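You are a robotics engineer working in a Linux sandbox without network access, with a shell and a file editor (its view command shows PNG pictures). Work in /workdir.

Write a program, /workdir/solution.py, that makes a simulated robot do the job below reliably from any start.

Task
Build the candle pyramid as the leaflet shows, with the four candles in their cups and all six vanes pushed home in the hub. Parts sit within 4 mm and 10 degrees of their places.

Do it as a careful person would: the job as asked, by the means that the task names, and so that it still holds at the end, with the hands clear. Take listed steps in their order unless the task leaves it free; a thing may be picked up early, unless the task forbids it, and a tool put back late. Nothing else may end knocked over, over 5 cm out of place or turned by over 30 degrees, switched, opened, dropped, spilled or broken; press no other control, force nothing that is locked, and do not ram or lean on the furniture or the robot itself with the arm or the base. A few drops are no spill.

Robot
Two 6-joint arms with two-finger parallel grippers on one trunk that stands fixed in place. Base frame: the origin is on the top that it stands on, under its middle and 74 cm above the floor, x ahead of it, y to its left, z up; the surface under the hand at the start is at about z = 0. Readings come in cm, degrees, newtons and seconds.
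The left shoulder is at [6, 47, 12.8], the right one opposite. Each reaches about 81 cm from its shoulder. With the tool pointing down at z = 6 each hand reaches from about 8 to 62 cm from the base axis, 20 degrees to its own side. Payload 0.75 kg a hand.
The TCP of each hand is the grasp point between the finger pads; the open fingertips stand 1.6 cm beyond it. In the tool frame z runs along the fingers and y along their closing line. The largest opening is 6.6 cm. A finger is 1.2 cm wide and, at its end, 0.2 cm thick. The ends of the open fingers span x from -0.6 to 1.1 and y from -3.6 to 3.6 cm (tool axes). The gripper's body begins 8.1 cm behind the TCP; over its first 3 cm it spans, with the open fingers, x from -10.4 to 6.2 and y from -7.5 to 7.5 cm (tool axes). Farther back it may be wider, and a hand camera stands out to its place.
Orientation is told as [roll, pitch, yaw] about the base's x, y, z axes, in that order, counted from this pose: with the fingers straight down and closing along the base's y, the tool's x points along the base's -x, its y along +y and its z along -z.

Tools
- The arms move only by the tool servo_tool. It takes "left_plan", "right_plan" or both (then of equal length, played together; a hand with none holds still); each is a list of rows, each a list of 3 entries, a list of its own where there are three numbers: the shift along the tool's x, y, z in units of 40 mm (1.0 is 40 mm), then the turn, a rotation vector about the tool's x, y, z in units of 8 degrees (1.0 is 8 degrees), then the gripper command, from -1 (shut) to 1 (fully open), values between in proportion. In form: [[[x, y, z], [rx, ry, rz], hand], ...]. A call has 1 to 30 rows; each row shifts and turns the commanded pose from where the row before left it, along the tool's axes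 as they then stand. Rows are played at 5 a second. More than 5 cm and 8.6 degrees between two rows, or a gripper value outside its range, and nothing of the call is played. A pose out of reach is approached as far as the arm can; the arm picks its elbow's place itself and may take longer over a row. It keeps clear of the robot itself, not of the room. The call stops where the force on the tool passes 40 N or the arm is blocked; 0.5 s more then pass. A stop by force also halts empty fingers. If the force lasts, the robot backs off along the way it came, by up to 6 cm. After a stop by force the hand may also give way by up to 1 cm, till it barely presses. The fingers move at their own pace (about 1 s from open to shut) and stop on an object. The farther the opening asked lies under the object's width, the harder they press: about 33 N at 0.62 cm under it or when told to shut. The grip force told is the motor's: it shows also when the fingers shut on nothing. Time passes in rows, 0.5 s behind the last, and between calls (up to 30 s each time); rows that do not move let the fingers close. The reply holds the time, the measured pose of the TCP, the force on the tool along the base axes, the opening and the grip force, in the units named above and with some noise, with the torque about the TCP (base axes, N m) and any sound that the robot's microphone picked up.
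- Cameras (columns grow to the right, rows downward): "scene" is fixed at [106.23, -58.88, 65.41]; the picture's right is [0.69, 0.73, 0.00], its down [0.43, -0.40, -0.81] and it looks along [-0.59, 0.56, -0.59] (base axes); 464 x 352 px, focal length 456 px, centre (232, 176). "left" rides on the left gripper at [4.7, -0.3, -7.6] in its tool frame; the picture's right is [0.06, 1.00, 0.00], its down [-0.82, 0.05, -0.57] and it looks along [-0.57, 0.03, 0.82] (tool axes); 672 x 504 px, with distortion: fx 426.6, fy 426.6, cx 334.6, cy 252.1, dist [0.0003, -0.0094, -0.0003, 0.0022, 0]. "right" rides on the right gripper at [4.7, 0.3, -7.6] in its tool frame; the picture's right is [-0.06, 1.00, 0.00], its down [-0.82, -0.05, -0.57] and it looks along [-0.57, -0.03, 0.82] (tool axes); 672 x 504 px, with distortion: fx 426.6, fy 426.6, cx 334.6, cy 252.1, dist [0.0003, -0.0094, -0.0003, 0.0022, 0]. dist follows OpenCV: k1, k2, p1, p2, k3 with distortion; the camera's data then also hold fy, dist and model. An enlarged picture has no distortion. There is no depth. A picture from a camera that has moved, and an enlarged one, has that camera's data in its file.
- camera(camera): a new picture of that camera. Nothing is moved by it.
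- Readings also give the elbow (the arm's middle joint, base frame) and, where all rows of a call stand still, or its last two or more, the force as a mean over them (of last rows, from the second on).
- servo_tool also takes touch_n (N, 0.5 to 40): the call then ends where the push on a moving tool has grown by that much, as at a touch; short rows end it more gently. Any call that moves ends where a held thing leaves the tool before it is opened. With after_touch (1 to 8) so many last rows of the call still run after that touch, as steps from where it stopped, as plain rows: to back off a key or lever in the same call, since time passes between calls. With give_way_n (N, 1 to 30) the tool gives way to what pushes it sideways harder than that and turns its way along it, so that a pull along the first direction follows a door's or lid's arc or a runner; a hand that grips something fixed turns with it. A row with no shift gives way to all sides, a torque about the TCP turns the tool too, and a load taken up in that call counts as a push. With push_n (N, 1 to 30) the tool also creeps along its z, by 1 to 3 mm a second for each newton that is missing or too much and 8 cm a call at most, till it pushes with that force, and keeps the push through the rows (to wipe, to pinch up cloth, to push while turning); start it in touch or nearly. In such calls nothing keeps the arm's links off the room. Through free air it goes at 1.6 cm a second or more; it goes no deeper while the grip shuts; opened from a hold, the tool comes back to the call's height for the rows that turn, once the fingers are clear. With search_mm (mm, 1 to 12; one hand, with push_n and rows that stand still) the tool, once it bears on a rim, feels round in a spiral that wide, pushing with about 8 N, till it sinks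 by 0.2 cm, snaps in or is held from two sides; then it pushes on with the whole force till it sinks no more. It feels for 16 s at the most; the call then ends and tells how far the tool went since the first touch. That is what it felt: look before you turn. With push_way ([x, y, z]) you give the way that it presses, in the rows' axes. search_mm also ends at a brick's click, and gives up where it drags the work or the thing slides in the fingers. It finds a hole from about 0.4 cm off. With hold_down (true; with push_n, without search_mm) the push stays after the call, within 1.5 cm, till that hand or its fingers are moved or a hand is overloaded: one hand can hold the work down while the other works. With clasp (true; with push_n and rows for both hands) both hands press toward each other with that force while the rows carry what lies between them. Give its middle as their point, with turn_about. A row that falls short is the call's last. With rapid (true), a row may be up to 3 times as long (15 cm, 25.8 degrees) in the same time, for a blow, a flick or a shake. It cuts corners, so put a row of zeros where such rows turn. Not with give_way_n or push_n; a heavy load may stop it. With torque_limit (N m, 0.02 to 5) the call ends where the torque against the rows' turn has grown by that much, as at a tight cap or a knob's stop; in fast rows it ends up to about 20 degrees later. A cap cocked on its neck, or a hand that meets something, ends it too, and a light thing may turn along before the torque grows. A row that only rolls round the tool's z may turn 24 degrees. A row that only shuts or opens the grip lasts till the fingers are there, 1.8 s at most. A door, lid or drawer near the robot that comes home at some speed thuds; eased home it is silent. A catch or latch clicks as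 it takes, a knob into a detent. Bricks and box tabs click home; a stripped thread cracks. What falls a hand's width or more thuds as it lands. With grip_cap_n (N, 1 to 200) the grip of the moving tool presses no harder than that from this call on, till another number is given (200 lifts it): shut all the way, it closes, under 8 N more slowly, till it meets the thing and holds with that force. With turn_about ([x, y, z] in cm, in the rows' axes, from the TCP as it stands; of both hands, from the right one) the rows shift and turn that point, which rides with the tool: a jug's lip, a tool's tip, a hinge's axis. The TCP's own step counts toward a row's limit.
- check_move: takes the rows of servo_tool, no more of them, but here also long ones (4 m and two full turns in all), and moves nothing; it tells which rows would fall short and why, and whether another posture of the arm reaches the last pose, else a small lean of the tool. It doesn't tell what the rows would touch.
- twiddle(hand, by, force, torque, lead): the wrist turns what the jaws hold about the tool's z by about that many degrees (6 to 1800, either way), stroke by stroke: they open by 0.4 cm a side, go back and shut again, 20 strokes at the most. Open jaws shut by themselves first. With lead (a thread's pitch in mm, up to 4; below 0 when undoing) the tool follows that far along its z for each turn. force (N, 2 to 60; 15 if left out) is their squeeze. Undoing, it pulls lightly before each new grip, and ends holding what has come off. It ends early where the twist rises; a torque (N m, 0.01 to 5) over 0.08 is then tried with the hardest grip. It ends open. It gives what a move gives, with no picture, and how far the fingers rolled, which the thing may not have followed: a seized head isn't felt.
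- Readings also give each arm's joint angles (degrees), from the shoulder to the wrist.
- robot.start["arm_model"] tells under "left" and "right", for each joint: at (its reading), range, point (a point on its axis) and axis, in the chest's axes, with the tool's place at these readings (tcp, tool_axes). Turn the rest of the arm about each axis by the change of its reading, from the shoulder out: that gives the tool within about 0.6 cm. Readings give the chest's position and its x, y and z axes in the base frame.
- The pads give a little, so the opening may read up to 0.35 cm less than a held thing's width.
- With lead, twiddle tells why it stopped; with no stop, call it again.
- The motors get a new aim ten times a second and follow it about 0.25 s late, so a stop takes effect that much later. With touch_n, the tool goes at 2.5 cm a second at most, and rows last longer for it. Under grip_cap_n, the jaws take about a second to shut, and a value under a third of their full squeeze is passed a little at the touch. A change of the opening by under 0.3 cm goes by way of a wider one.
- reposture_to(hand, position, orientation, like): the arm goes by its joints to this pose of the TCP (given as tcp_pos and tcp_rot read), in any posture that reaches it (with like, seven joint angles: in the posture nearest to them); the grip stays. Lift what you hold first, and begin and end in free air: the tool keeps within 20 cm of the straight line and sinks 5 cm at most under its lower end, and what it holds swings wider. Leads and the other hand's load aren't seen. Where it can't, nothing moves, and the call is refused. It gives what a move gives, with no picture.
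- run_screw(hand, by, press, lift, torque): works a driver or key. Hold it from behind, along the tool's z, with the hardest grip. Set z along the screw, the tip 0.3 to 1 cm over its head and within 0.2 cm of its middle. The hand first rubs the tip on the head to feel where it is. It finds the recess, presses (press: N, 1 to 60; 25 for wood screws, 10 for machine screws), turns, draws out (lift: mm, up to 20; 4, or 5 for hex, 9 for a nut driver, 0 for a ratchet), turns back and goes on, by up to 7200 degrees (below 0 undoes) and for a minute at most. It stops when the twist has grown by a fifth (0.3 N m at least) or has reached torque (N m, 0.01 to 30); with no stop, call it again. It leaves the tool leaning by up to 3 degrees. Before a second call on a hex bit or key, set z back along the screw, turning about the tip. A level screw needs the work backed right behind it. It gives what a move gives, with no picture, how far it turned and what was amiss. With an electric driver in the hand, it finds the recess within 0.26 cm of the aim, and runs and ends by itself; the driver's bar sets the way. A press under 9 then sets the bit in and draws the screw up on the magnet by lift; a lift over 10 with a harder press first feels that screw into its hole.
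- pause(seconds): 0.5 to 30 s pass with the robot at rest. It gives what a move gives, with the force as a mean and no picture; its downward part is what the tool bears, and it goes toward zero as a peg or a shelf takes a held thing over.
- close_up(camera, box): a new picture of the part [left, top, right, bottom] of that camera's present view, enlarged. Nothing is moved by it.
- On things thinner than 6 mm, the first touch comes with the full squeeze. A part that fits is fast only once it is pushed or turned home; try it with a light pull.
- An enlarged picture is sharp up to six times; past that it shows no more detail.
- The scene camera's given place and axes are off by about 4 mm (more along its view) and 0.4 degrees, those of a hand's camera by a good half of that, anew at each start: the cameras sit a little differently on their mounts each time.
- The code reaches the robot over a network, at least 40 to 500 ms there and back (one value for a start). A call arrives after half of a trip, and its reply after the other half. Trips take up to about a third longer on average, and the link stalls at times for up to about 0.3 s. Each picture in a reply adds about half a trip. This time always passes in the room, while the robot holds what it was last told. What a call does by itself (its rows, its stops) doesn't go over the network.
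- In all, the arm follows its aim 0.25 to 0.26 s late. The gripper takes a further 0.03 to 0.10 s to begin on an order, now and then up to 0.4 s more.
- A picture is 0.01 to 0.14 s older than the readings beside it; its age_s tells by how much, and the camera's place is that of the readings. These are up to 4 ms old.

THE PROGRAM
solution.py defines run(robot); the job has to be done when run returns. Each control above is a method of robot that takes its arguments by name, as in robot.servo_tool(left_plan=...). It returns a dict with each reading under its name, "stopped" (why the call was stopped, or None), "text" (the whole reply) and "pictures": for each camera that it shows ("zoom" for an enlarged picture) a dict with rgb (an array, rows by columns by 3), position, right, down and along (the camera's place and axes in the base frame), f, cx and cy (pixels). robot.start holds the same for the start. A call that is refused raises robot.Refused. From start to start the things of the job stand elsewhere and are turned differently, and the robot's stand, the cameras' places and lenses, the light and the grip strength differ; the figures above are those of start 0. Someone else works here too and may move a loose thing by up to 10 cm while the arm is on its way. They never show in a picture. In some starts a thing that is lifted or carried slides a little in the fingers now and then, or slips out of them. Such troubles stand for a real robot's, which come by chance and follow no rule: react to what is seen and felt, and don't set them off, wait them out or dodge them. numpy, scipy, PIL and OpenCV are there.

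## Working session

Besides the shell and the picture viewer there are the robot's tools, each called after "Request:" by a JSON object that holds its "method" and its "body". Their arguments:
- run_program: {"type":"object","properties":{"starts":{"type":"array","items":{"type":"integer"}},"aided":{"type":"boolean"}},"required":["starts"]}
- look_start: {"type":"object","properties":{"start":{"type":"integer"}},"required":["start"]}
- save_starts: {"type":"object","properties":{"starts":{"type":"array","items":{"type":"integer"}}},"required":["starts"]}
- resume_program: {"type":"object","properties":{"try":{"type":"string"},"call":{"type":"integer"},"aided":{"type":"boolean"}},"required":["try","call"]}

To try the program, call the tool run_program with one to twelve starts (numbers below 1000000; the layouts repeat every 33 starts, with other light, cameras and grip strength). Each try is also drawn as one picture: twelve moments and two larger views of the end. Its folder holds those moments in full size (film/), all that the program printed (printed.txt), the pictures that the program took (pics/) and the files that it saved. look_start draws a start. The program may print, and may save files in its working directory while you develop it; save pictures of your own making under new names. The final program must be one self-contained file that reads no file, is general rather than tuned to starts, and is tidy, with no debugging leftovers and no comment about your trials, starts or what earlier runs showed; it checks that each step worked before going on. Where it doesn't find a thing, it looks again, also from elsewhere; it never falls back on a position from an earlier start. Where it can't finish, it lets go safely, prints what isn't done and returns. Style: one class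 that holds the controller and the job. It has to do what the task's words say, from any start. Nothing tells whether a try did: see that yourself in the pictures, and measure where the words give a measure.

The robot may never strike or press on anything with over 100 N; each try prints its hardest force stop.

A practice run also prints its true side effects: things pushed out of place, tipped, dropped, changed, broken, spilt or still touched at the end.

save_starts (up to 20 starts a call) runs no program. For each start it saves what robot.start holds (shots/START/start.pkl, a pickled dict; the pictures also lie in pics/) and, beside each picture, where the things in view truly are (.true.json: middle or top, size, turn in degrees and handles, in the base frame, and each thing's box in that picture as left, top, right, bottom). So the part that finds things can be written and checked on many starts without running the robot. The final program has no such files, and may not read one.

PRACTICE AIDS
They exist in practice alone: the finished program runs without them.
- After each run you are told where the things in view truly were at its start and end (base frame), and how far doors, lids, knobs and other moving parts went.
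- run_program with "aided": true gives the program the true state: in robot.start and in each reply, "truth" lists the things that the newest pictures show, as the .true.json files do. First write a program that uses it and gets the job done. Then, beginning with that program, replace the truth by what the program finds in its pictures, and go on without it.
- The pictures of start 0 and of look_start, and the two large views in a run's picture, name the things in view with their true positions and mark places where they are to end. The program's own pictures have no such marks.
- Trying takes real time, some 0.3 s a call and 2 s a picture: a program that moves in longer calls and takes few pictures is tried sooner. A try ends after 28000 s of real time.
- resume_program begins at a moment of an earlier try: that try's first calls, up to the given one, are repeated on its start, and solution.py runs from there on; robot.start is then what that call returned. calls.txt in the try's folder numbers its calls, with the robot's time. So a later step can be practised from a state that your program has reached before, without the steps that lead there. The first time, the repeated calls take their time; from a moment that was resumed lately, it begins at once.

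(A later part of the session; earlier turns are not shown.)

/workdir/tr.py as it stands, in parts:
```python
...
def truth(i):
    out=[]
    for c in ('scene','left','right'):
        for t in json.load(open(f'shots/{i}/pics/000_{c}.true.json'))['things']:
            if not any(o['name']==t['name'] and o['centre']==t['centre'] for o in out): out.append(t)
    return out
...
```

```bash
cd /workdir; python3 - <<'E'
import pickle
for i in range(40):
    d=pickle.load(open(f'shots/{i}/start.pkl','rb'))
    P=d['pictures'] if 'pictures' in d else d
    if i==0: print(d.keys())
    print(i,d['left_tcp_pos'],d['left_tcp_rot'],d['right_tcp_pos'],d['chest position'],d['arm_model']['left']['point'][1],P['scene']['position'],P['scene']['f'],P['left']['f'],P['right']['f'],P['left']['cx'],P['left']['dist'],P['left']['rgb'].shape,P['scene']['rgb'].shape)
E
```

```text
dict_keys(['stopped', 'text', 't', 'left_tcp_pos', 'left_tcp_rot', 'left_contact_force', 'left_moment', 'left_finger_gap', 'left_finger_force', 'left_joint angles', 'left_elbow', 'right_tcp_pos', 'right_tcp_rot', 'right_contact_force', 'right_moment', 'right_finger_gap', 'right_finger_force', 'right_joint angles', 'right_elbow', 'chest position', 'chest axes', 'pictures', 'arm_model'])
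0 [34.5, 7.08, 22.74] [0.8, 0.5, -0.4] [30.3, -18.06, 26.91] [-0.01, -0.0, 12.79] [6.0, 47.0, 0.0] [106.23 -58.88  65.41] 456.4 426.6 426.6 334.6 [ 0.0003 -0.0094 -0.0003  0.0022  0.    ] (504, 672, 3) (352, 464, 3)
1 [33.57, 10.55, 22.88] [0.7, 0.7, -0.3] [36.46, -20.27, 22.97] [0.01, -0.01, 12.82] [6.0, 47.0, 0.0] [101.79  94.79  84.33] 483.6 426.6 426.6 334.6 [ 0.0003 -0.0094 -0.0003  0.0022  0.    ] (504, 672, 3) (352, 464, 3)
2 [31.54, 15.82, 23.02] [0.7, 0.6, -0.3] [31.66, -15.52, 26.72] [0.01, 0.01, 12.79] [6.0, 47.0, 0.0] [ 84.25 -57.45  78.04] 384.3 426.6 426.6 334.6 [ 0.0003 -0.0094 -0.0003  0.0022  0.    ] (504, 672, 3) (352, 464, 3)
3 [34.63, 6.74, 22.86] [0.8, 0.6, -0.2] [31.59, -27.36, 32.92] [0.01, 0.0, 12.82] [6.0, 47.0, 0.0] [106.02 -53.31  76.  ] 452.5 426.6 426.6 334.6 [ 0.0003 -0.0094 -0.0003  0.0022  0.    ] (504, 672, 3) (352, 464, 3)
4 [34.28, 8.14, 22.85] [0.7, 0.6, -0.3] [32.02, -14.63, 22.93] [0.01, 0.01, 12.79] [6.0, 47.0, 0.0] [85.31 46.2  90.7 ] 419.0 426.6 426.6 334.6 [ 0.0003 -0.0094 -0.0003  0.0022  0.    ] (504, 672, 3) (352, 464, 3)
5 [32.4, 13.91, 22.84] [0.8, 0.6, -0.3] [32.61, -13.34, 26.66] [-0.0, 0.0, 12.81] [6.0, 47.0, 0.0] [108.71  59.24  62.58] 415.3 426.6 426.6 334.6 [ 0.0003 -0.0094 -0.0003  0.0022  0.    ] (504, 672, 3) (352, 464, 3)
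6 [33.5, 10.81, 22.81] [0.8, 0.6, -0.3] [31.24, -73.18, 26.52] [0.0, 0.02, 12.81] [6.0, 47.0, 0.0] [120.82 -81.69  74.52] 361.8 426.6 426.6 334.6 [ 0.0003 -0.0094 -0.0003  0.0022  0.    ] (504, 672, 3) (352, 464, 3)
7 [33.82, 9.87, 25.17] [0.8, 0.6, -0.3] [31.91, -15.11, 22.84] [0.0, 0.01, 12.8] [6.0, 47.0, 0.0] [76.2  61.65 78.22] 394.1 426.6 426.6 334.6 [ 0.0003 -0.0094 -0.0003  0.0022  0.    ] (504, 672, 3) (352, 464, 3)
8 [27.79, 7.77, 27.27] [0.7, 0.4, -0.4] [28.07, -21.5, 29.54] [-0.01, 0.01, 12.8] [6.0, 47.0, 0.0] [103.49  55.95 115.43] 483.6 426.6 426.6 334.6 [ 0.0003 -0.0094 -0.0003  0.0022  0.    ] (504, 672, 3) (352, 464, 3)
9 [33.21, 11.77, 22.91] [0.8, 0.5, -0.3] [31.37, -16.1, 22.95] [0.01, 0.01, 12.8] [6.0, 47.0, 0.0] [116.53  58.8  109.99] 483.6 426.6 426.6 334.6 [ 0.0003 -0.0094 -0.0003  0.0022  0.    ] (504, 672, 3) (352, 464, 3)
10 [33.24, 11.63, 22.8] [0.8, 0.5, -0.3] [32.48, -13.65, 22.83] [0.01, 0.01, 12.81] [6.0, 47.0, 0.0] [87.62 44.6  91.28] 422.4 426.6 426.6 334.6 [ 0.0003 -0.0094 -0.0003  0.0022  0.    ] (504, 672, 3) (352, 464, 3)
11 [34.21, 8.25, 22.82] [0.6, 0.5, -0.4] [29.52, -19.42, 30.18] [0.01, -0.0, 12.81] [6.0, 47.0, 0.0] [100.5  -96.11  83.28] 483.6 426.6 426.6 334.6 [ 0.0003 -0.0094 -0.0003  0.0022  0.    ] (504, 672, 3) (352, 464, 3)
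12 [33.92, 9.72, 25.75] [0.7, 0.5, -0.3] [32.89, -12.7, 22.88] [-0.01, -0.01, 12.81] [6.0, 47.0, 0.0] [ 85.54 -57.81  77.96] 381.9 426.6 426.6 334.6 [ 0.0003 -0.0094 -0.0003  0.0022  0.    ] (504, 672, 3) (352, 464, 3)
13 [33.96, 9.23, 22.77] [0.7, 0.5, -0.3] [38.33, -26.13, 22.97] [-0.01, 0.01, 12.78] [6.0, 47.0, 0.0] [ 88.91 -62.64  76.93] 400.6 426.6 426.6 334.6 [ 0.0003 -0.0094 -0.0003  0.0022  0.    ] (504, 672, 3) (352, 464, 3)
14 [32.48, 13.72, 22.88] [0.7, 0.6, -0.3] [31.38, -16.13, 22.86] [-0.0, 0.0, 12.79] [6.0, 47.0, 0.0] [88.28 60.25 77.46] 418.2 426.6 426.6 334.6 [ 0.0003 -0.0094 -0.0003  0.0022  0.    ] (504, 672, 3) (352, 464, 3)
15 [37.17, 65.76, 25.19] [-0.8, 1.4, 0.2] [43.55, -36.17, 23.02] [0.01, -0.0, 12.81] [6.0, 47.0, 0.0] [102.82  57.13  99.53] 483.6 426.6 426.6 334.6 [ 0.0003 -0.0094 -0.0003  0.0022  0.    ] (504, 672, 3) (352, 464, 3)
16 [33.02, 12.41, 22.96] [0.6, 0.5, -0.4] [32.34, -14.05, 23.0] [-0.0, 0.02, 12.79] [6.0, 47.0, 0.0] [104.92 -76.44  98.43] 483.6 426.6 426.6 334.6 [ 0.0003 -0.0094 -0.0003  0.0022  0.    ] (504, 672, 3) (352, 464, 3)
17 [32.65, 13.19, 22.87] [0.6, 0.6, -0.3] [36.04, -20.93, 22.91] [-0.01, -0.0, 12.8] [6.0, 47.0, 0.0] [82.79 67.62 70.42] 415.4 426.6 426.6 334.6 [ 0.0003 -0.0094 -0.0003  0.0022  0.    ] (504, 672, 3) (352, 464, 3)
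18 [28.72, 2.8, 22.75] [0.8, 0.4, -0.3] [30.46, -28.71, 34.06] [0.01, 0.0, 12.8] [6.0, 47.0, 0.0] [ 82.49 -61.96  84.36] 374.1 426.6 426.6 334.6 [ 0.0003 -0.0094 -0.0003  0.0022  0.    ] (504, 672, 3) (352, 464, 3)
19 [34.97, 4.43, 22.8] [0.8, 0.5, -0.3] [29.87, -18.88, 29.48] [-0.0, -0.01, 12.8] [6.0, 47.0, 0.0] [89.54 50.29 75.9 ] 416.1 426.6 426.6 334.6 [ 0.0003 -0.0094 -0.0003  0.0022  0.    ] (504, 672, 3) (352, 464, 3)
20 [33.79, 9.93, 22.84] [0.7, 0.7, -0.3] [39.22, -27.39, 22.97] [0.01, 0.0, 12.8] [6.0, 47.0, 0.0] [109.24 -45.44  81.27] 452.5 426.6 426.6 334.6 [ 0.0003 -0.0094 -0.0003  0.0022  0.    ] (504, 672, 3) (352, 464, 3)
21 [32.87, 12.68, 22.84] [0.8, 0.6, -0.4] [35.5, -21.86, 22.92] [0.01, -0.01, 12.82] [6.0, 47.0, 0.0] [63.34 74.36 68.04] 387.1 426.6 426.6 334.6 [ 0.0003 -0.0094 -0.0003  0.0022  0.    ] (504, 672, 3) (352, 464, 3)
22 [32.4, 14.03, 28.19] [0.7, 0.6, -0.3] [32.48, -13.85, 27.75] [0.01, -0.0, 12.79] [6.0, 47.0, 0.0] [ 95.43 -47.17  91.16] 447.9 426.6 426.6 334.6 [ 0.0003 -0.0094 -0.0003  0.0022  0.    ] (504, 672, 3) (352, 464, 3)
23 [28.77, 1.61, 22.84] [0.9, 0.5, -0.3] [27.95, -21.66, 30.9] [0.01, 0.0, 12.8] [6.0, 47.0, 0.0] [ 99.67  58.63 116.19] 483.6 426.6 426.6 334.6 [ 0.0003 -0.0094 -0.0003  0.0022  0.    ] (504, 672, 3) (352, 464, 3)
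24 [32.48, 13.92, 27.09] [0.7, 0.4, -0.2] [31.22, -16.34, 22.98] [0.0, 0.0, 12.8] [6.0, 47.0, 0.0] [104.05  83.69  96.98] 483.6 426.6 426.6 334.6 [ 0.0003 -0.0094 -0.0003  0.0022  0.    ] (504, 672, 3) (352, 464, 3)
25 [27.42, 8.87, 28.38] [0.9, 0.5, -0.4] [32.53, -13.63, 22.87] [-0.01, -0.0, 12.81] [6.0, 47.0, 0.0] [102.44  63.49  63.08] 419.1 426.6 426.6 334.6 [ 0.0003 -0.0094 -0.0003  0.0022  0.    ] (504, 672, 3) (352, 464, 3)
26 [26.91, 10.42, 28.58] [0.7, 0.4, -0.3] [31.76, -15.32, 22.98] [0.01, 0.01, 12.82] [6.0, 47.0, 0.0] [105.36 -37.25  82.52] 449.6 426.6 426.6 334.6 [ 0.0003 -0.0094 -0.0003  0.0022  0.    ] (504, 672, 3) (352, 464, 3)
27 [27.84, 7.45, 27.83] [0.8, 0.4, -0.4] [29.14, -19.92, 29.95] [0.01, 0.01, 12.81] [6.0, 47.0, 0.0] [113.12  64.95 105.04] 483.6 426.6 426.6 334.6 [ 0.0003 -0.0094 -0.0003  0.0022  0.    ] (504, 672, 3) (352, 464, 3)
28 [36.52, 66.91, 26.85] [-0.8, 1.3, 0.2] [36.53, -25.41, 23.05] [0.0, 0.0, 12.8] [6.0, 47.0, 0.0] [ 83.95 -65.17  88.57] 335.9 426.6 426.6 334.6 [ 0.0003 -0.0094 -0.0003  0.0022  0.    ] (504, 672, 3) (352, 464, 3)
29 [33.82, 9.71, 22.81] [0.7, 0.6, -0.3] [31.15, -16.57, 26.25] [-0.01, -0.01, 12.8] [6.0, 47.0, 0.0] [92.6  52.77 82.93] 423.4 426.6 426.6 334.6 [ 0.0003 -0.0094 -0.0003  0.0022  0.    ] (504, 672, 3) (352, 464, 3)
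30 [32.93, 12.53, 22.87] [0.7, 0.6, -0.4] [31.23, -16.44, 22.91] [-0.0, -0.0, 12.81] [6.0, 47.0, 0.0] [90.72 44.79 89.08] 430.8 426.6 426.6 334.6 [ 0.0003 -0.0094 -0.0003  0.0022  0.    ] (504, 672, 3) (352, 464, 3)
31 [34.33, 8.04, 22.75] [0.8, 0.6, -0.3] [26.64, -11.1, 28.3] [0.01, 0.01, 12.78] [6.0, 47.0, 0.0] [  88.59 -103.05   92.  ] 483.6 426.6 426.6 334.6 [ 0.0003 -0.0094 -0.0003  0.0022  0.    ] (504, 672, 3) (352, 464, 3)
32 [32.08, 14.69, 22.87] [0.7, 0.6, -0.3] [36.09, -20.93, 22.88] [0.01, -0.01, 12.79] [6.0, 47.0, 0.0] [129.21  84.83 141.29] 483.6 426.6 426.6 334.6 [ 0.0003 -0.0094 -0.0003  0.0022  0.    ] (504, 672, 3) (352, 464, 3)
33 [34.99, 4.21, 22.71] [0.8, 0.5, -0.4] [36.22, -20.67, 22.93] [0.0, -0.01, 12.81] [6.0, 47.0, 0.0] [79.29 42.42 89.73] 402.3 426.6 426.6 334.6 [ 0.0003 -0.0094 -0.0003  0.0022  0.    ] (504, 672, 3) (352, 464, 3)
34 [33.88, 9.37, 22.89] [0.7, 0.7, -0.4] [30.21, -18.24, 27.35] [-0.0, 0.01, 12.79] [6.0, 47.0, 0.0] [96.96 52.74 77.1 ] 421.4 426.6 426.6 334.6 [ 0.0003 -0.0094 -0.0003  0.0022  0.    ] (504, 672, 3) (352, 464, 3)
35 [33.36, 11.27, 22.96] [0.7, 0.6, -0.3] [26.09, -12.23, 28.67] [0.0, 0.03, 12.8] [6.0, 47.0, 0.0] [128.19 -74.39  85.46] 483.6 426.6 426.6 334.6 [ 0.0003 -0.0094 -0.0003  0.0022  0.    ] (504, 672, 3) (352, 464, 3)
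36 [34.26, 8.39, 22.86] [0.8, 0.6, -0.3] [32.97, -25.6, 29.0] [-0.01, -0.0, 12.8] [6.0, 47.0, 0.0] [ 77.33 -75.5   71.55] 388.9 426.6 426.6 334.6 [ 0.0003 -0.0094 -0.0003  0.0022  0.    ] (504, 672, 3) (352, 464, 3)
37 [32.69, 13.07, 22.92] [0.7, 0.6, -0.3] [30.09, -18.53, 28.4] [-0.0, -0.0, 12.81] [6.0, 47.0, 0.0] [102.72  56.95  71.17] 422.9 426.6 426.6 334.6 [ 0.0003 -0.0094 -0.0003  0.0022  0.    ] (504, 672, 3) (352, 464, 3)
38 [33.64, 10.53, 25.55] [0.8, 0.6, -0.3] [32.15, -14.44, 22.88] [0.0, -0.01, 12.81] [6.0, 47.0, 0.0] [ 97.57 -62.98  61.72] 438.6 426.6 426.6 334.6 [ 0.0003 -0.0094 -0.0003  0.0022  0.    ] (504, 672, 3) (352, 464, 3)
39 [33.19, 11.69, 22.82] [0.7, 0.7, -0.3] [36.11, -20.87, 22.89] [-0.0, 0.01, 12.8] [6.0, 47.0, 0.0] [ 97.09 -56.21  71.62] 374.5 426.6 426.6 334.6 [ 0.0003 -0.0094 -0.0003  0.0022  0.    ] (504, 672, 3) (352, 464, 3)
```

Request:
{"method": "look_start", "body": {"start": 2}}

```text
t: 0.0
left_tcp_pos: [31.54, 15.82, 23.02]
left_tcp_rot: [0.7, 0.6, -0.3]
left_contact_force: [-0.5, 0.1, -0.9]
left_moment: [-0.01, 0.0, 0.01]
left_finger_gap: 6.6
left_finger_force: 0.1
left_joint angles: [50.7, 9.2, 0.0, 78.0, 0.0, 93.8, 50.3]
left_elbow: [12.93, 38.92, 41.43]
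right_tcp_pos: [31.66, -15.52, 26.72]
right_tcp_rot: [-0.7, 0.4, 0.3]
right_contact_force: [0.3, -0.1, -0.9]
right_moment: [0.04, 0.02, 0.01]
right_finger_gap: 6.6
right_finger_force: 0.1
right_joint angles: [50.9, 10.7, 0.0, 68.7, -0.1, 101.5, 50.5]
right_elbow: [13.25, -38.18, 41.2]
chest position: [0.01, 0.01, 12.79]
chest axes: [[1.0, -0.0002, 0.0], [0.0002, 1.0, 0.0], [0.0, 0.0, 1.0]]
pictures: runs/003_start2/pics/000_scene.png, runs/003_start2/pics/000_right.png, runs/003_start2/pics/000_left.png
```

```bash
cd /workdir; cat > solution.py <<'E'
import numpy as np
from PIL import Image
def run(robot):
    r=robot.servo_tool(left_plan=[[[0,1,-0.5],[0,0,0],1]]*6,right_plan=[[[0,-1,-0.5],[0,0,0],1]]*6)
    print(r['text'])
    r=robot.camera(camera='scene')
    print(r['text'])
    for i,b in enumerate([[55,20,245,200],[60,40,150,130],[130,25,220,115],[80,100,170,190],[150,80,240,170],[190,160,280,230],[140,175,190,220],[190,235,250,295],[85,215,190,325],[240,120,360,200],[290,180,340,245],[55,190,150,265]]):
        r=robot.close_up(camera='scene',box=b)
        p=r['pictures']['zoom']
        print(i,{a:(v.shape if a=='rgb' else v) for a,v in p.items()})
    print(r['text'])
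    print(r.keys())
E
```

```text
(no output)
```

Request:
{"method": "run_program", "body": {"starts": [0], "aided": true}}

```text
start 0: the program ran to its end; ended at 7 s after 14 calls; force stops 0; side effects: none; picture: runs/004_start0/film.png
truly, at the start (base frame, cm): pyramid foot middle [48.0, -2.0, 2.9], turned 90.0 degrees; tree turntable middle [62.0, -19.8, 3.8], turned 80.0 degrees; turned post middle [53.2, -33.5, 2.2], turned 29.0 degrees; turned post middle [58.2, -33.4, 2.2], turned 29.0 degrees; pyramid yoke middle [64.5, 5.7, 2.0], turned 121.0 degrees; brass shaft middle [47.2, -29.0, 2.6], turned -180.0 degrees; small beeswax candle middle [40.3, -38.1, 4.3], turned 90.0 degrees; small beeswax candle middle [40.2, -33.3, 4.3], turned 90.0 degrees; small beeswax candle middle [40.2, -28.5, 4.3], turned 90.0 degrees; small beeswax candle middle [40.2, -23.7, 4.3], turned 90.0 degrees; vane hub middle [40.6, -16.6, 4.4], turned 90.0 degrees; pyramid vane middle [44.1, 11.5, 2.1], turned 90.0 degrees; pyramid vane middle [44.1, 17.7, 2.1], turned 90.0 degrees; pyramid vane middle [44.0, 23.9, 2.1], turned 90.0 degrees; pyramid vane middle [44.0, 30.1, 2.1], turned 90.0 degrees; pyramid vane middle [58.1, 17.8, 2.1], turned 90.0 degrees
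truly, at the end (base frame, cm): pyramid foot middle [48.0, -2.0, 2.9], turned 90.0 degrees; tree turntable middle [62.0, -19.8, 3.8], turned 80.0 degrees; turned post middle [53.2, -33.5, 2.2], turned 29.0 degrees; turned post middle [58.2, -33.4, 2.2], turned 29.0 degrees; pyramid yoke middle [64.5, 5.7, 2.0], turned 121.0 degrees; brass shaft middle [47.2, -29.0, 2.6], turned -180.0 degrees; small beeswax candle middle [40.3, -38.1, 4.3], turned 90.0 degrees; small beeswax candle middle [40.2, -33.3, 4.3], turned 90.0 degrees; small beeswax candle middle [40.2, -28.5, 4.3], turned 90.0 degrees; small beeswax candle middle [40.2, -23.7, 4.3], turned 90.0 degrees; vane hub middle [40.6, -16.6, 4.4], turned 90.0 degrees; pyramid vane middle [44.1, 11.5, 2.1], turned 90.0 degrees; pyramid vane middle [44.1, 17.7, 2.1], turned 90.0 degrees; pyramid vane middle [44.0, 23.9, 2.1], turned 90.0 degrees; pyramid vane middle [44.0, 30.1, 2.1], turned 90.0 degrees; pyramid vane middle [58.1, 17.8, 2.1], turned 90.0 degrees
': 590.6, 'age_s': 0.076, 'rgb': (352, 464, 3)}
3 {'position': array([106.23, -58.88,  65.41]), 'right': array([0.6873, 0.7264, 0.    ]), 'down': array([ 0.4258, -0.4028, -0.8102]), 'along': array([-0.5885,  0.5568, -0.5862]), 'f': 1785.0, 'cx': 650.5, 'cy': 297.2, 'age_s': 0.102, 'rgb': (352, 464, 3)}
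4 {'position': array([106.23, -58.88,  65.41]), 'right': array([0.6873, 0.7264, 0.    ]), 'down': array([ 0.4258, -0.4028, -0.8102]), 'along': array([-0.5885,  0.5568, -0.5862]), 'f': 1785.0, 'cx': 376.7, 'cy': 375.5, 'age_s': 0.074, 'rgb': (352, 464, 3)}
5 {'position': array([106.23, -58.88,  65.41]), 'right': array([0.6873, 0.7264, 0.    ]), 'down': array([ 0.4258, -0.4028, -0.8102]), 'along': array([-0.5885,  0.5568, -0.5862]), 'f': 2295.0, 'cx': 216.9, 'cy': 80.5, 'age_s': 0.08, 'rgb': (352, 464, 3)}
6 {'position': array([106.23, -58.88,  65.41]), 'right': array([0.6873, 0.7264, 0.    ]), 'down': array([ 0.4258, -0.4028, -0.8102]), 'along': array([-0.5885,  0.5568, -0.5862]), 'f': 3570.0, 'cx': 756.1, 'cy': 7.8, 'age_s': 0.126, 'rgb': (352, 464, 3)}
7 {'position': array([106.23, -58.88,  65.41]), 'right': array([0.6873, 0.7264, 0.    ]), 'down': array([ 0.4258, -0.4028, -0.8102]), 'along': array([-0.5885,  0.5568, -0.5862]), 'f': 2677.5, 'cx': 302.4, 'cy': -346.1, 'age_s': 0.111, 'rgb': (352, 464, 3)}
8 {'position': array([106.23, -58.88,  65.41]), 'right': array([0.6873, 0.7264, 0.    ]), 'down': array([ 0.4258, -0.4028, -0.8102]), 'along': array([-0.5885,  0.5568, -0.5862]), 'f': 1460.4, 'cx': 534.4, 'cy': -124.8, 'age_s': 0.107, 'rgb': (352, 464, 3)}
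9 {'position': array([106.23, -58.88,  65.41]), 'right': array([0.6873, 0.7264, 0.    ]), 'down': array([ 0.4258, -0.4028, -0.8102]), 'along': array([-0.5885,  0.5568, -0.5862]), 'f': 1764.7, 'cx': -30.9, 'cy': 237.9, 'age_s': 0.093, 'rgb': (352, 464, 3)}
10 {'position': array([106.23, -58.88,  65.41]), 'right': array([0.6873, 0.7264, 0.    ]), 'down': array([ 0.4258, -0.4028, -0.8102]), 'along': array([-0.5885,  0.5568, -0.5862]), 'f': 2471.5, 'cx': -217.5, 'cy': -21.7, 'age_s': 0.129, 'rgb': (352, 464, 3)}
11 {'position': array([106.23, -58.88,  65.41]), 'right': array([0.6873, 0.7264, 0.    ]), 'down': array([ 0.4258, -0.4028, -0.8102]), 'along': array([-0.5885,  0.5568, -0.5862]), 'f': 2142.0, 'cx': 839.8, 'cy': -65.7, 'age_s': 0.104, 'rgb': (352, 464, 3)}
4.69 times; it has an f, cx and cy of its own
dict_keys(['stopped', 'text', '4.69 times; it has an f, cx and cy of its own', 'truth', 'pictures'])
```

```bash
cd /workdir; ls runs/004_start0 runs/004_start0/pics; head -c 3000 runs/004_start0/printed.txt; cat runs/004_start0/calls.txt; python3 -c "
from PIL import Image
import glob
f=sorted(glob.glob('runs/004_start0/pics/*zoom.png'))
W=Image.new('RGB',(464*4,352*3))
for i,n in enumerate(f):
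    W.paste(Image.open(n),((i%4)*464,(i//4)*352))
W.save('m.png')
"
```

```text
runs/004_start0:
calls.txt
film
film.png
pics
printed.txt
solution.py

runs/004_start0/pics:
000_left.json
000_left.png
000_right.json
000_right.png
000_scene.json
000_scene.png
002_scene.json
002_scene.png
003_zoom.json
003_zoom.png
004_zoom.json
004_zoom.png
005_zoom.json
005_zoom.png
006_zoom.json
006_zoom.png
007_zoom.json
007_zoom.png
008_zoom.json
008_zoom.png
009_zoom.json
009_zoom.png
010_zoom.json
010_zoom.png
011_zoom.json
011_zoom.png
012_zoom.json
012_zoom.png
013_zoom.json
013_zoom.png
014_zoom.json
014_zoom.png
t: 1.9
left_tcp_pos: [35.08, 31.08, 34.66]
left_tcp_rot: [0.4, 1.0, -0.1]
left_contact_force: [2.5, -0.8, -0.1]
left_moment: [-0.05, -0.14, 0.06]
left_finger_gap: 6.59
left_finger_force: 0.1
left_joint angles: [28.6, 0.0, 0.0, 66.8, 0.2, 114.3, 28.5]
left_elbow: [11.22, 43.68, 42.66]
right_tcp_pos: [30.62, -41.81, 38.3]
right_tcp_rot: [-0.1, 1.3, 0.2]
right_contact_force: [1.0, -0.1, -3.7]
right_moment: [0.11, -0.12, 0.03]
right_finger_gap: 6.6
right_finger_force: 0.0
right_joint angles: [11.7, -11.9, 0.0, 72.2, 0.2, 121.1, 11.6]
right_elbow: [5.48, -46.96, 43.28]
left joints allow a turn about the tool's z of: [200.0, -140.0]
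right joints allow a turn about the tool's z of: [160.0, -180.0]
chest position: [-0.01, -0.0, 12.79]
chest axes: [[1.0, 0.0, 0.0], [0.0, 1.0, 0.0], [0.0, 0.0, 1.0]]
taken
0 {'position': array([106.23, -58.88,  65.41]), 'right': array([0.6873, 0.7264, 0.    ]), 'down': array([ 0.4258, -0.4028, -0.8102]), 'along': array([-0.5885,  0.5568, -0.5862]), 'f': 892.5, 'cx': 392.4, 'cy': 305.1, 'age_s': 0.095, 'rgb': (352, 464, 3)}
1 {'position': array([106.23, -58.88,  65.41]), 'right': array([0.6873, 0.7264, 0.    ]), 'down': array([ 0.4258, -0.4028, -0.8102]), 'along': array([-0.5885,  0.5568, -0.5862]), 'f': 1785.0, 'cx': 728.7, 'cy': 531.9, 'age_s': 0.091, 'rgb': (352, 464, 3)}
2 {'position': array([106.23, -58.88,  65.41]), 'right': array([0.6873, 0.7264, 0.    ]), 'down': array([ 0.4258, -0.4028, -0.8102]), 'along': array([-0.5885,  0.5568, -0.5862]), 'f': 1785.0, 'cx': 454.9, 'cy': 590.6, 'age_s': 0.076, 'rgb': (352, 464, 3)}
3 {'position': array([106.23, -58.88,  65.41]), 'right': array([0.6873, 0.7264, 0.    ]), 'down': array([ 0.4258, -0.4028, -0.8102]), 'along': array([-0.5885,  0.5568, -0.5862]), 'f': 1785.0, 'cx': 650.5, 'cy': 297.2, 'age_s': 0.102, 'rgb': (352, 464, 3)}
4 {'position': array([106.23, -58.88,  65.41]), 'right': array([0.6873, 0.7264, 0.    ]), 'down': array([ 0.4258, -0.4028, -0.8102]), 'along': array([-0.5885,  0.5568, -0.5862]), 'f': 1785.0, 'cx': 376.7, 'cy': 375.5, 'age_s': 0.074, 'rgb': (352, 464, 3)}
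5 {'position': array([106.23, -58.88,  65.41]), 'right': array([0.6873, 0.7264, 0.    ]), 'down': array([ 0.4258, -0.4028, -0.8102]), 'along': array([-0.5885,  0.5568, -0.5862]), 'f': 2295.0, 'cx': 216.9, 'cy': 80.5, 'age_s': 0.08, 'rgb': (352, 464, 3)}
6 {'position': array([106.23, -58.88,  65.41]), 'right': array([0.6873, 0.7264, 0.    ]), 'down': array([ 0.4258, -0.4028, -0.8102]), 'along': array([-0.5885,  0.5568, -0.5862]), 'f': 3570.0, 'cx': 756.1, 'cy': 7.8, 'age_s': 0.126, 'rgb': (352, 464, 3)}
7 {'position': array([106.23, -58.88,  65.41]), 'right': array([0.6873, 0.7264, 0.    ]), 'down': array([ 0.4258, -0.4028, -0.8102]), 'along': array([-0.5885,  0.5568, -0.5862]), 'f': 2677.5, 'cx': 302.4, 'cy': -346.1, 'age_s': 0.111, 'rgb': (352, 464, 3)}
8 {'position': array([106.23, -58.88,  65.41]), 'right': array([0.6873, 0.7264, 0.    ]), 'down': array([ 0.4258, -0.4028, -0.8102]), 'along': array(1 1.9 s servo_tool
2 2.1 s camera
3 2.5 s close_up
4 2.8 s close_up
5 3.1 s close_up
6 3.5 s close_up
7 3.9 s close_up
8 4.3 s close_up
9 4.6 s close_up
10 5.0 s close_up
11 5.3 s close_up
12 5.6 s close_up
13 6.0 s close_up
14 6.3 s close_up
```

View /workdir/m.png

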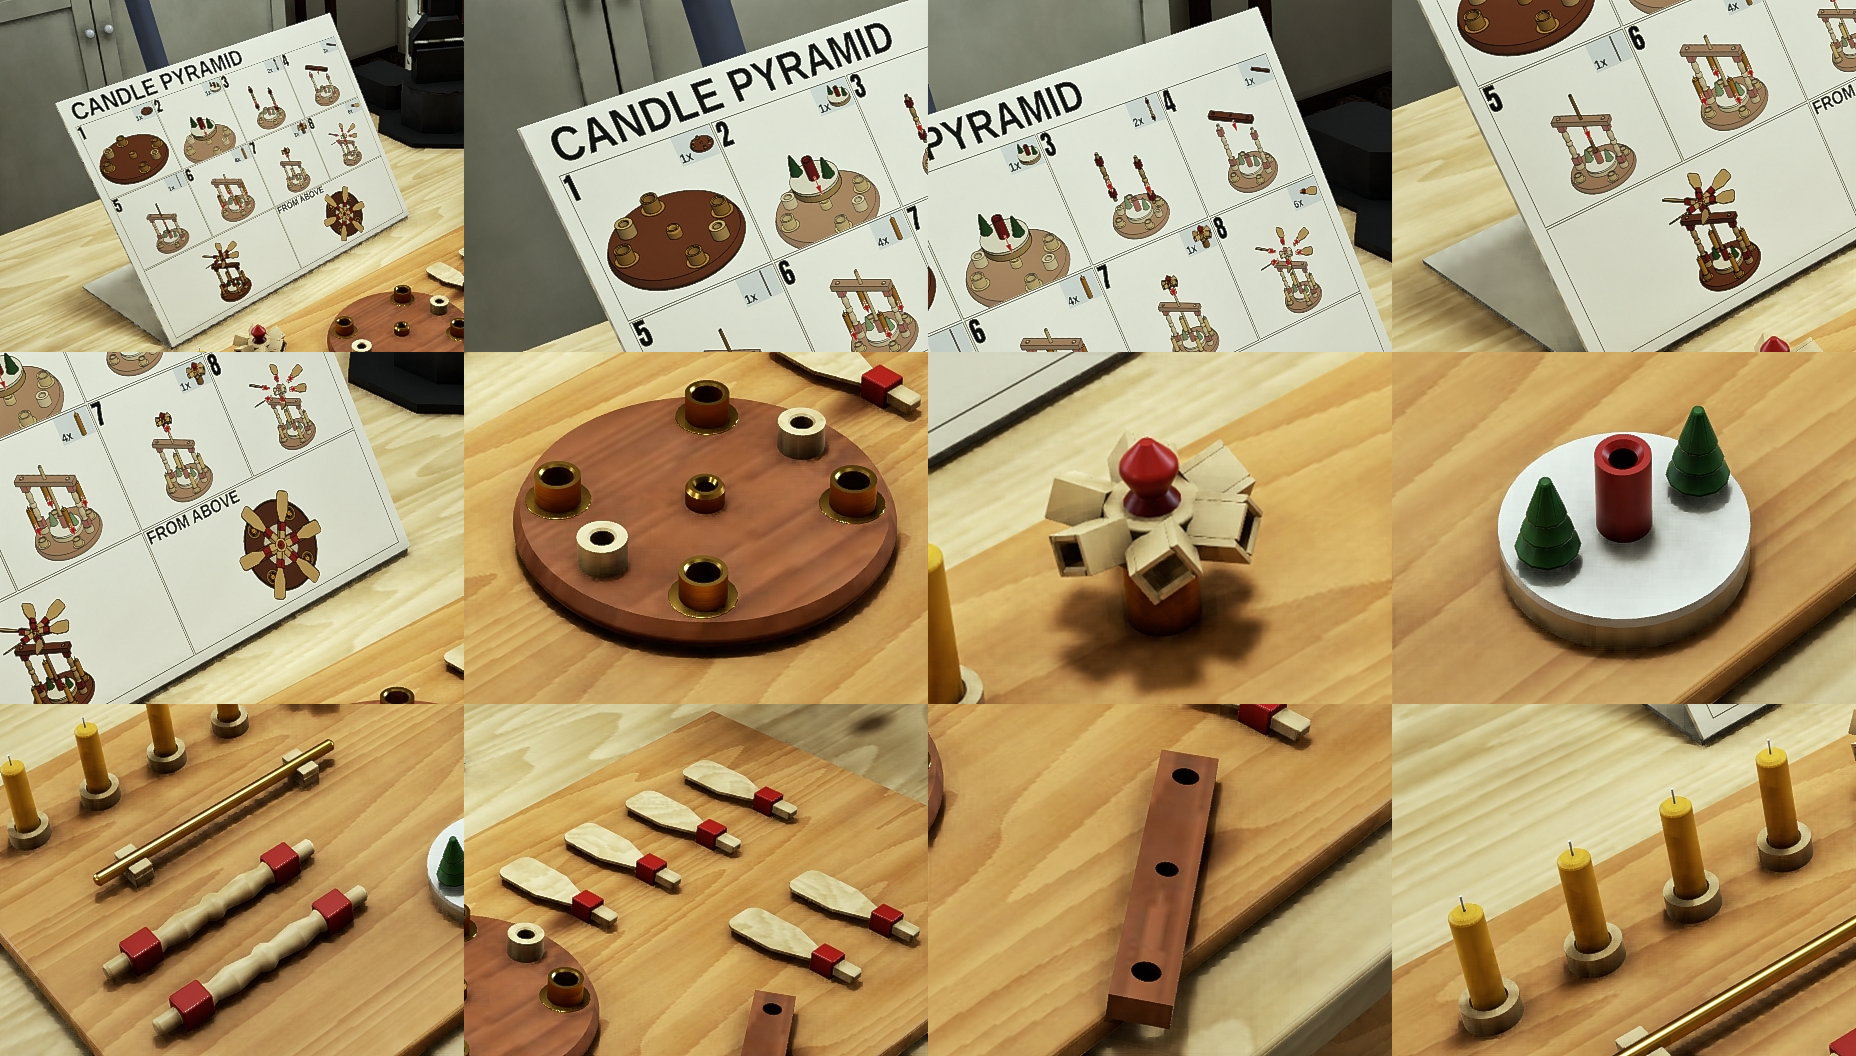

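View /workdir/runs/004_start0/film.png

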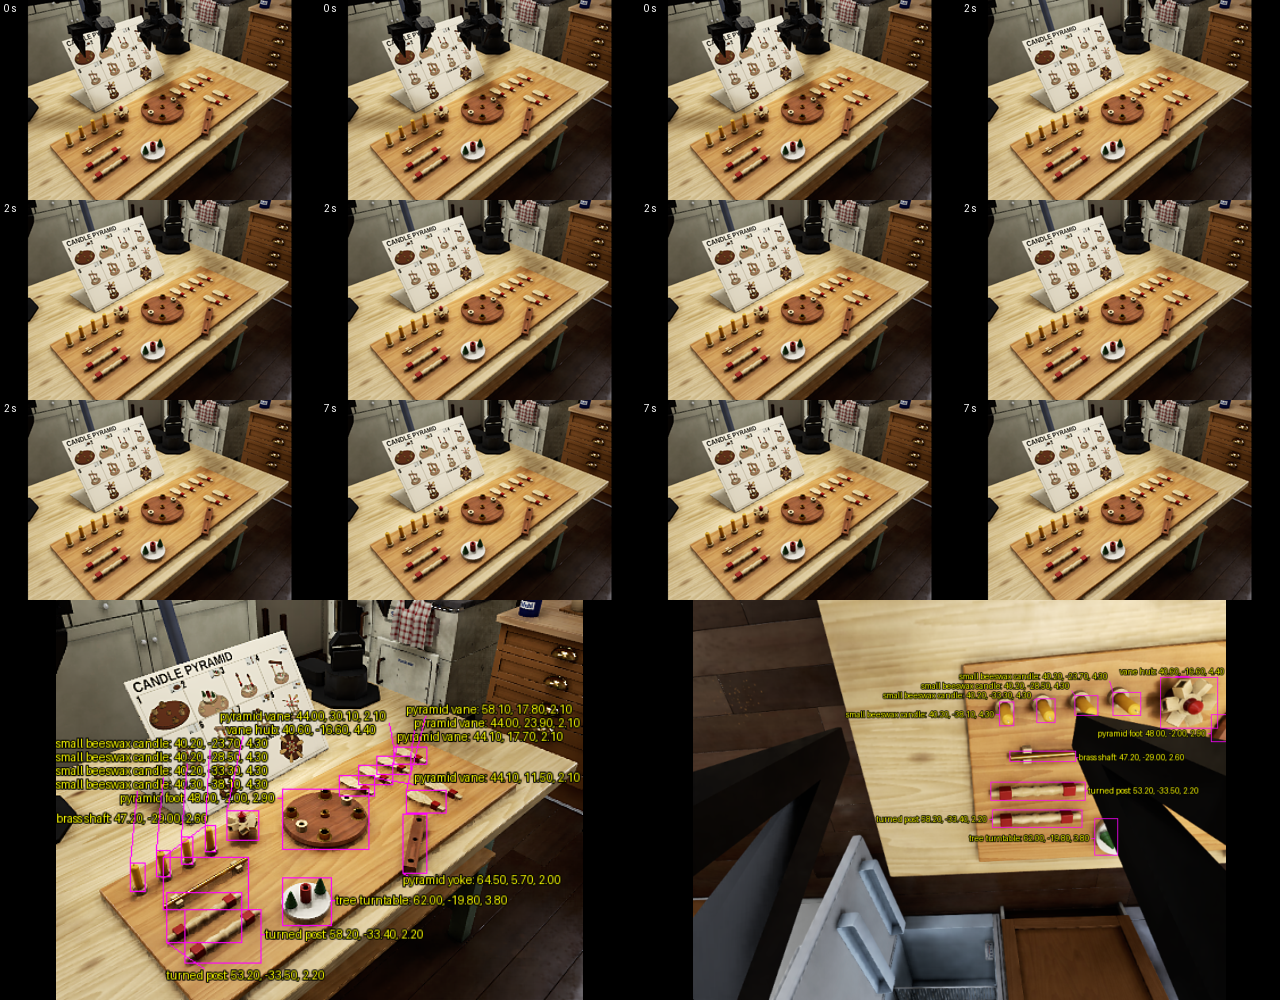

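```bash
mkdir -p /workdir/src /workdir/exp; cd /workdir
cat > exp/base.py <<'E'
import numpy as np, pickle, time
from scipy.spatial.transform import Rotation as Rot
R0=np.diag([-1.,1,-1])
def rx(a): return Rot.from_euler('x',a,degrees=True).as_matrix()
def ry(a): return Rot.from_euler('y',a,degrees=True).as_matrix()
def rz(a): return Rot.from_euler('z',a,degrees=True).as_matrix()
def pose(R,p):
    T=np.eye(4);T[:3,:3]=R;T[:3,3]=p;return T
def read(r,h): return pose(Rot.from_euler('xyz',r[h+'_tcp_rot'],degrees=True).as_matrix()@R0,r[h+'_tcp_pos'])
def aim(az,pitch,roll=0): return rz(az)@ry(90+pitch)@rz(roll)
def rows_between(A,B,g,step=3.,turn=6.):
    rv=Rot.from_matrix(A[:3,:3].T@B[:3,:3]).as_rotvec(degrees=True)
    d=B[:3,3]-A[:3,3]
    n=max(1,int(np.ceil(max(np.linalg.norm(d)/step,np.linalg.norm(rv)/turn))))
    out=[];R=A[:3,:3]
    for i in range(n):
        out.append([(R.T@d/n/4).tolist(),(rv/n/8).tolist(),g])
        R=R@Rot.from_rotvec(rv/n,degrees=True).as_matrix()
    return out
class Bot:
    def __init__(s,robot):
        s.r=robot;s.last=robot.start;s.cmd={h:read(robot.start,h) for h in('left','right')};s.g={'left':1,'right':1};s.log=[]
    def go(s,h,T,step=3.,turn=6.,**k):
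        rows=rows_between(s.cmd[h],T,s.g[h],step,turn)
        for i in range(0,len(rows),30):
            s.last=s.r.servo_tool(**{h+'_plan':rows[i:i+30]},**k)
            if s.last['stopped']: print('STOP',s.last['stopped'])
        s.cmd[h]=T.copy();return s.last
    def grip(s,h,g,**k):
        s.g[h]=g;s.last=s.r.servo_tool(**{h+'_plan':[[[0,0,0],[0,0,0],g]]},**k);return s.last
    def err(s,h):
        T=read(s.last,h);return np.round(T[:3,3]-s.cmd[h][:3,3],2),np.round(Rot.from_matrix(T[:3,:3]@s.cmd[h][:3,:3].T).as_rotvec(degrees=True),1)
    def shot(s,c,box=None,tag=''):
        r=s.r.camera(camera=c) if box is None else s.r.close_up(camera=c,box=[float(b) for b in box])
        p=r['pictures'][c if box is None else 'zoom']
        s.log.append(dict(cam=c,tag=tag,pic=p,truth=r.get('truth'),state={k:v for k,v in s.last.items() if k not in('pictures','text')},cmd={h:T.copy() for h,T in s.cmd.items()}))
        return p
    def zoom(s,c,p,P,k,tag=''):
        v=np.array(P)-p['position'];z=v@p['along'];u=p['cx']+p['f']*(v@p['right'])/z;w=p['cy']+p['f']*(v@p['down'])/z
        H,W=p['rgb'].shape[:2];a=W/k/2;b=H/k/2;u=np.clip(u,a,W-a);w=np.clip(w,b,H-b)
        return s.shot(c,[u-a,w-b,u+a,w+b],tag)
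    def save(s): pickle.dump(s.log,open('log.pkl','wb'))
E
cat > exp/e1.py <<'E'
def run(robot):
    import os;print(os.getcwd(),os.listdir('.'),os.cpu_count())
    b=Bot(robot);t0=time.time()
    b.go('left',pose(aim(-20,90),[38,35,28]));print(b.err('left'))
    b.go('right',pose(aim(45,40),[48,-6,16]));print(b.err('right'),b.last['text'])
    p=b.shot('scene');b.zoom('scene',p,[42,-12,21],2.5);b.shot('right')
    b.go('right',pose(aim(45,40,90),[48,-6,16]));print(b.err('right'));b.zoom('scene',p,[42,-12,21],2.5)
    b.go('right',pose(aim(45,40,0),[48,-6,16]));print(b.err('right'))
    for ax in range(3):
        for d in [.05]*8+[-.05]*8+[.2]*4+[-.2]*4:
            T=b.cmd['right'].copy();T[ax,3]+=d;b.go('right',T);print(ax,d,b.last['right_tcp_pos'],b.last['right_tcp_rot'],b.err('right')[0],b.last['right_contact_force'],b.last['t'])
    print(time.time()-t0)
    b.save()
E
cat exp/base.py exp/e1.py > solution.py
```

```text
(no output)
```

Request:
{"method": "run_program", "body": {"starts": [0]}}

```text
start 0: the program ran to its end; ended at 84 s after 80 calls; force stops 0; side effects: none; picture: runs/005_start0/film.png
truly, at the start (base frame, cm): pyramid foot middle [48.0, -2.0, 2.9], turned 90.0 degrees; tree turntable middle [62.0, -19.8, 3.8], turned 80.0 degrees; turned post middle [53.2, -33.5, 2.2], turned 29.0 degrees; turned post middle [58.2, -33.4, 2.2], turned 29.0 degrees; pyramid yoke middle [64.5, 5.7, 2.0], turned 121.0 degrees; brass shaft middle [47.2, -29.0, 2.6], turned -180.0 degrees; small beeswax candle middle [40.3, -38.1, 4.3], turned 90.0 degrees; small beeswax candle middle [40.2, -33.3, 4.3], turned 90.0 degrees; small beeswax candle middle [40.2, -28.5, 4.3], turned 90.0 degrees; small beeswax candle middle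 [40.2, -23.7, 4.3], turned 90.0 degrees; vane hub middle [40.6, -16.6, 4.4], turned 90.0 degrees; pyramid vane middle [44.1, 11.5, 2.1], turned 90.0 degrees; pyramid vane middle [44.1, 17.7, 2.1], turned 90.0 degrees; pyramid vane middle [44.0, 23.9, 2.1], turned 90.0 degrees; pyramid vane middle [44.0, 30.1, 2.1], turned 90.0 degrees; pyramid vane middle [58.1, 17.8, 2.1], turned 90.0 degrees
truly, at the end (base frame, cm): pyramid foot middle [48.0, -2.0, 2.9], turned 90.0 degrees; tree turntable middle [62.0, -19.8, 3.8], turned 80.0 degrees; turned post middle [53.2, -33.5, 2.2], turned 29.0 degrees; turned post middle [58.2, -33.4, 2.2], turned 29.0 degrees; pyramid yoke middle [64.5, 5.7, 2.0], turned 121.0 degrees; brass shaft middle [47.2, -29.0, 2.6], turned -180.0 degrees; small beeswax candle middle [40.3, -38.1, 4.3], turned 90.0 degrees; small beeswax candle middle [40.2, -33.3, 4.3], turned 90.0 degrees; small beeswax candle middle [40.2, -28.5, 4.3], turned 90.0 degrees; small beeswax candle middle [40.2, -23.7, 4.3], turned 90.0 degrees; vane hub middle [40.6, -16.6, 4.4], turned 90.0 degrees; pyramid vane middle [44.1, 11.5, 2.1], turned 90.0 degrees; pyramid vane middle [44.1, 17.7, 2.1], turned 90.0 degrees; pyramid vane middle [44.0, 23.9, 2.1], turned 90.0 degrees; pyramid vane middle [44.0, 30.1, 2.1], turned 90.0 degrees; pyramid vane middle [58.1, 17.8, 2.1], turned 90.0 degrees
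4] [0.0, -49.6, 45.2] [-0.12  0.08  0.04] [-1.3, -0.9, -0.9] 58.0
1 -0.2 [47.89, -5.33, 16.03] [0.0, -49.6, 45.3] [-0.11  0.27  0.03] [1.5, 1.7, 1.6] 59.0
1 -0.2 [47.96, -5.48, 15.91] [0.1, -49.6, 45.2] [-0.04  0.32 -0.09] [3.0, 3.2, 2.1] 59.9
1 -0.2 [47.9, -5.69, 15.56] [0.1, -49.2, 45.2] [-0.1   0.31 -0.44] [4.6, 4.4, 0.8] 60.9
2 0.05 [47.9, -5.7, 15.54] [0.1, -49.2, 45.2] [-0.1   0.3  -0.51] [3.9, 3.9, 1.0] 61.9
2 0.05 [47.89, -5.71, 15.54] [0.1, -49.2, 45.2] [-0.11  0.29 -0.56] [4.2, 4.1, 0.7] 62.8
2 0.05 [47.88, -5.71, 15.53] [0.1, -49.2, 45.2] [-0.12  0.29 -0.62] [2.5, 1.9, 0.2] 63.8
2 0.05 [47.88, -5.72, 15.54] [0.1, -49.2, 45.2] [-0.12  0.28 -0.66] [0.9, 2.7, -1.0] 64.7
2 0.05 [47.87, -5.76, 15.51] [0.1, -49.1, 45.2] [-0.13  0.24 -0.74] [1.8, 2.1, -1.8] 65.6
2 0.05 [47.86, -5.77, 15.52] [0.1, -49.0, 45.2] [-0.14  0.23 -0.78] [0.7, 1.2, -1.8] 66.5
2 0.05 [47.87, -5.77, 15.53] [0.1, -49.0, 45.2] [-0.13  0.23 -0.82] [0.9, 2.1, -1.7] 67.5
2 0.05 [47.83, -5.8, 15.5] [0.1, -48.8, 45.2] [-0.17  0.2  -0.9 ] [-0.1, -1.3, -3.0] 68.5
2 -0.05 [47.84, -5.8, 15.53] [0.1, -48.9, 45.2] [-0.16  0.2  -0.82] [1.4, 1.4, -1.4] 69.4
2 -0.05 [47.85, -5.81, 15.54] [0.1, -48.9, 45.2] [-0.15  0.19 -0.76] [0.9, 2.3, -1.1] 70.3
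2 -0.05 [47.85, -5.81, 15.56] [0.1, -48.9, 45.2] [-0.15  0.19 -0.69] [1.3, 1.8, 0.3] 71.4
2 -0.05 [47.85, -5.81, 15.55] [0.1, -48.9, 45.2] [-0.15  0.19 -0.65] [1.7, 2.5, 0.3] 72.4
2 -0.05 [47.89, -5.78, 15.64] [0.1, -49.1, 45.3] [-0.11  0.22 -0.51] [4.4, 4.7, 0.2] 73.4
2 -0.05 [47.89, -5.78, 15.64] [0.1, -49.2, 45.3] [-0.11  0.22 -0.46] [2.1, 3.3, 0.6] 74.3
2 -0.05 [47.89, -5.79, 15.64] [0.1, -49.2, 45.3] [-0.11  0.21 -0.41] [2.9, 2.4, -0.2] 75.3
2 -0.05 [47.9, -5.79, 15.65] [0.1, -49.2, 45.2] [-0.1   0.21 -0.35] [2.0, 1.7, 0.3] 76.2
2 0.2 [47.9, -5.79, 15.65] [0.1, -49.2, 45.2] [-0.1   0.21 -0.55] [-1.2, 0.2, -2.0] 77.1
2 0.2 [47.89, -5.8, 15.65] [0.1, -49.1, 45.2] [-0.11  0.2  -0.75] [1.4, 0.8, -2.0] 78.1
2 0.2 [47.82, -5.87, 15.52] [0.1, -48.7, 45.2] [-0.18  0.13 -1.08] [0.0, -0.5, -4.0] 79.1
2 0.2 [47.8, -5.89, 15.54] [0.1, -48.5, 45.2] [-0.2   0.11 -1.26] [-1.6, -2.1, -4.2] 80.0
2 -0.2 [47.81, -5.89, 15.57] [0.1, -48.6, 45.2] [-0.19  0.11 -1.03] [1.4, 1.3, -1.2] 81.0
2 -0.2 [47.83, -5.85, 15.65] [0.1, -48.8, 45.3] [-0.17  0.15 -0.75] [1.0, 0.8, -0.5] 82.0
2 -0.2 [47.92, -5.78, 15.78] [0.1, -49.3, 45.3] [-0.08  0.22 -0.42] [4.1, 3.1, 1.1] 82.9
2 -0.2 [47.95, -5.77, 15.79] [0.0, -49.5, 45.2] [-0.05  0.23 -0.21] [3.4, 3.8, 0.3] 83.9
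97.8849687576294
```

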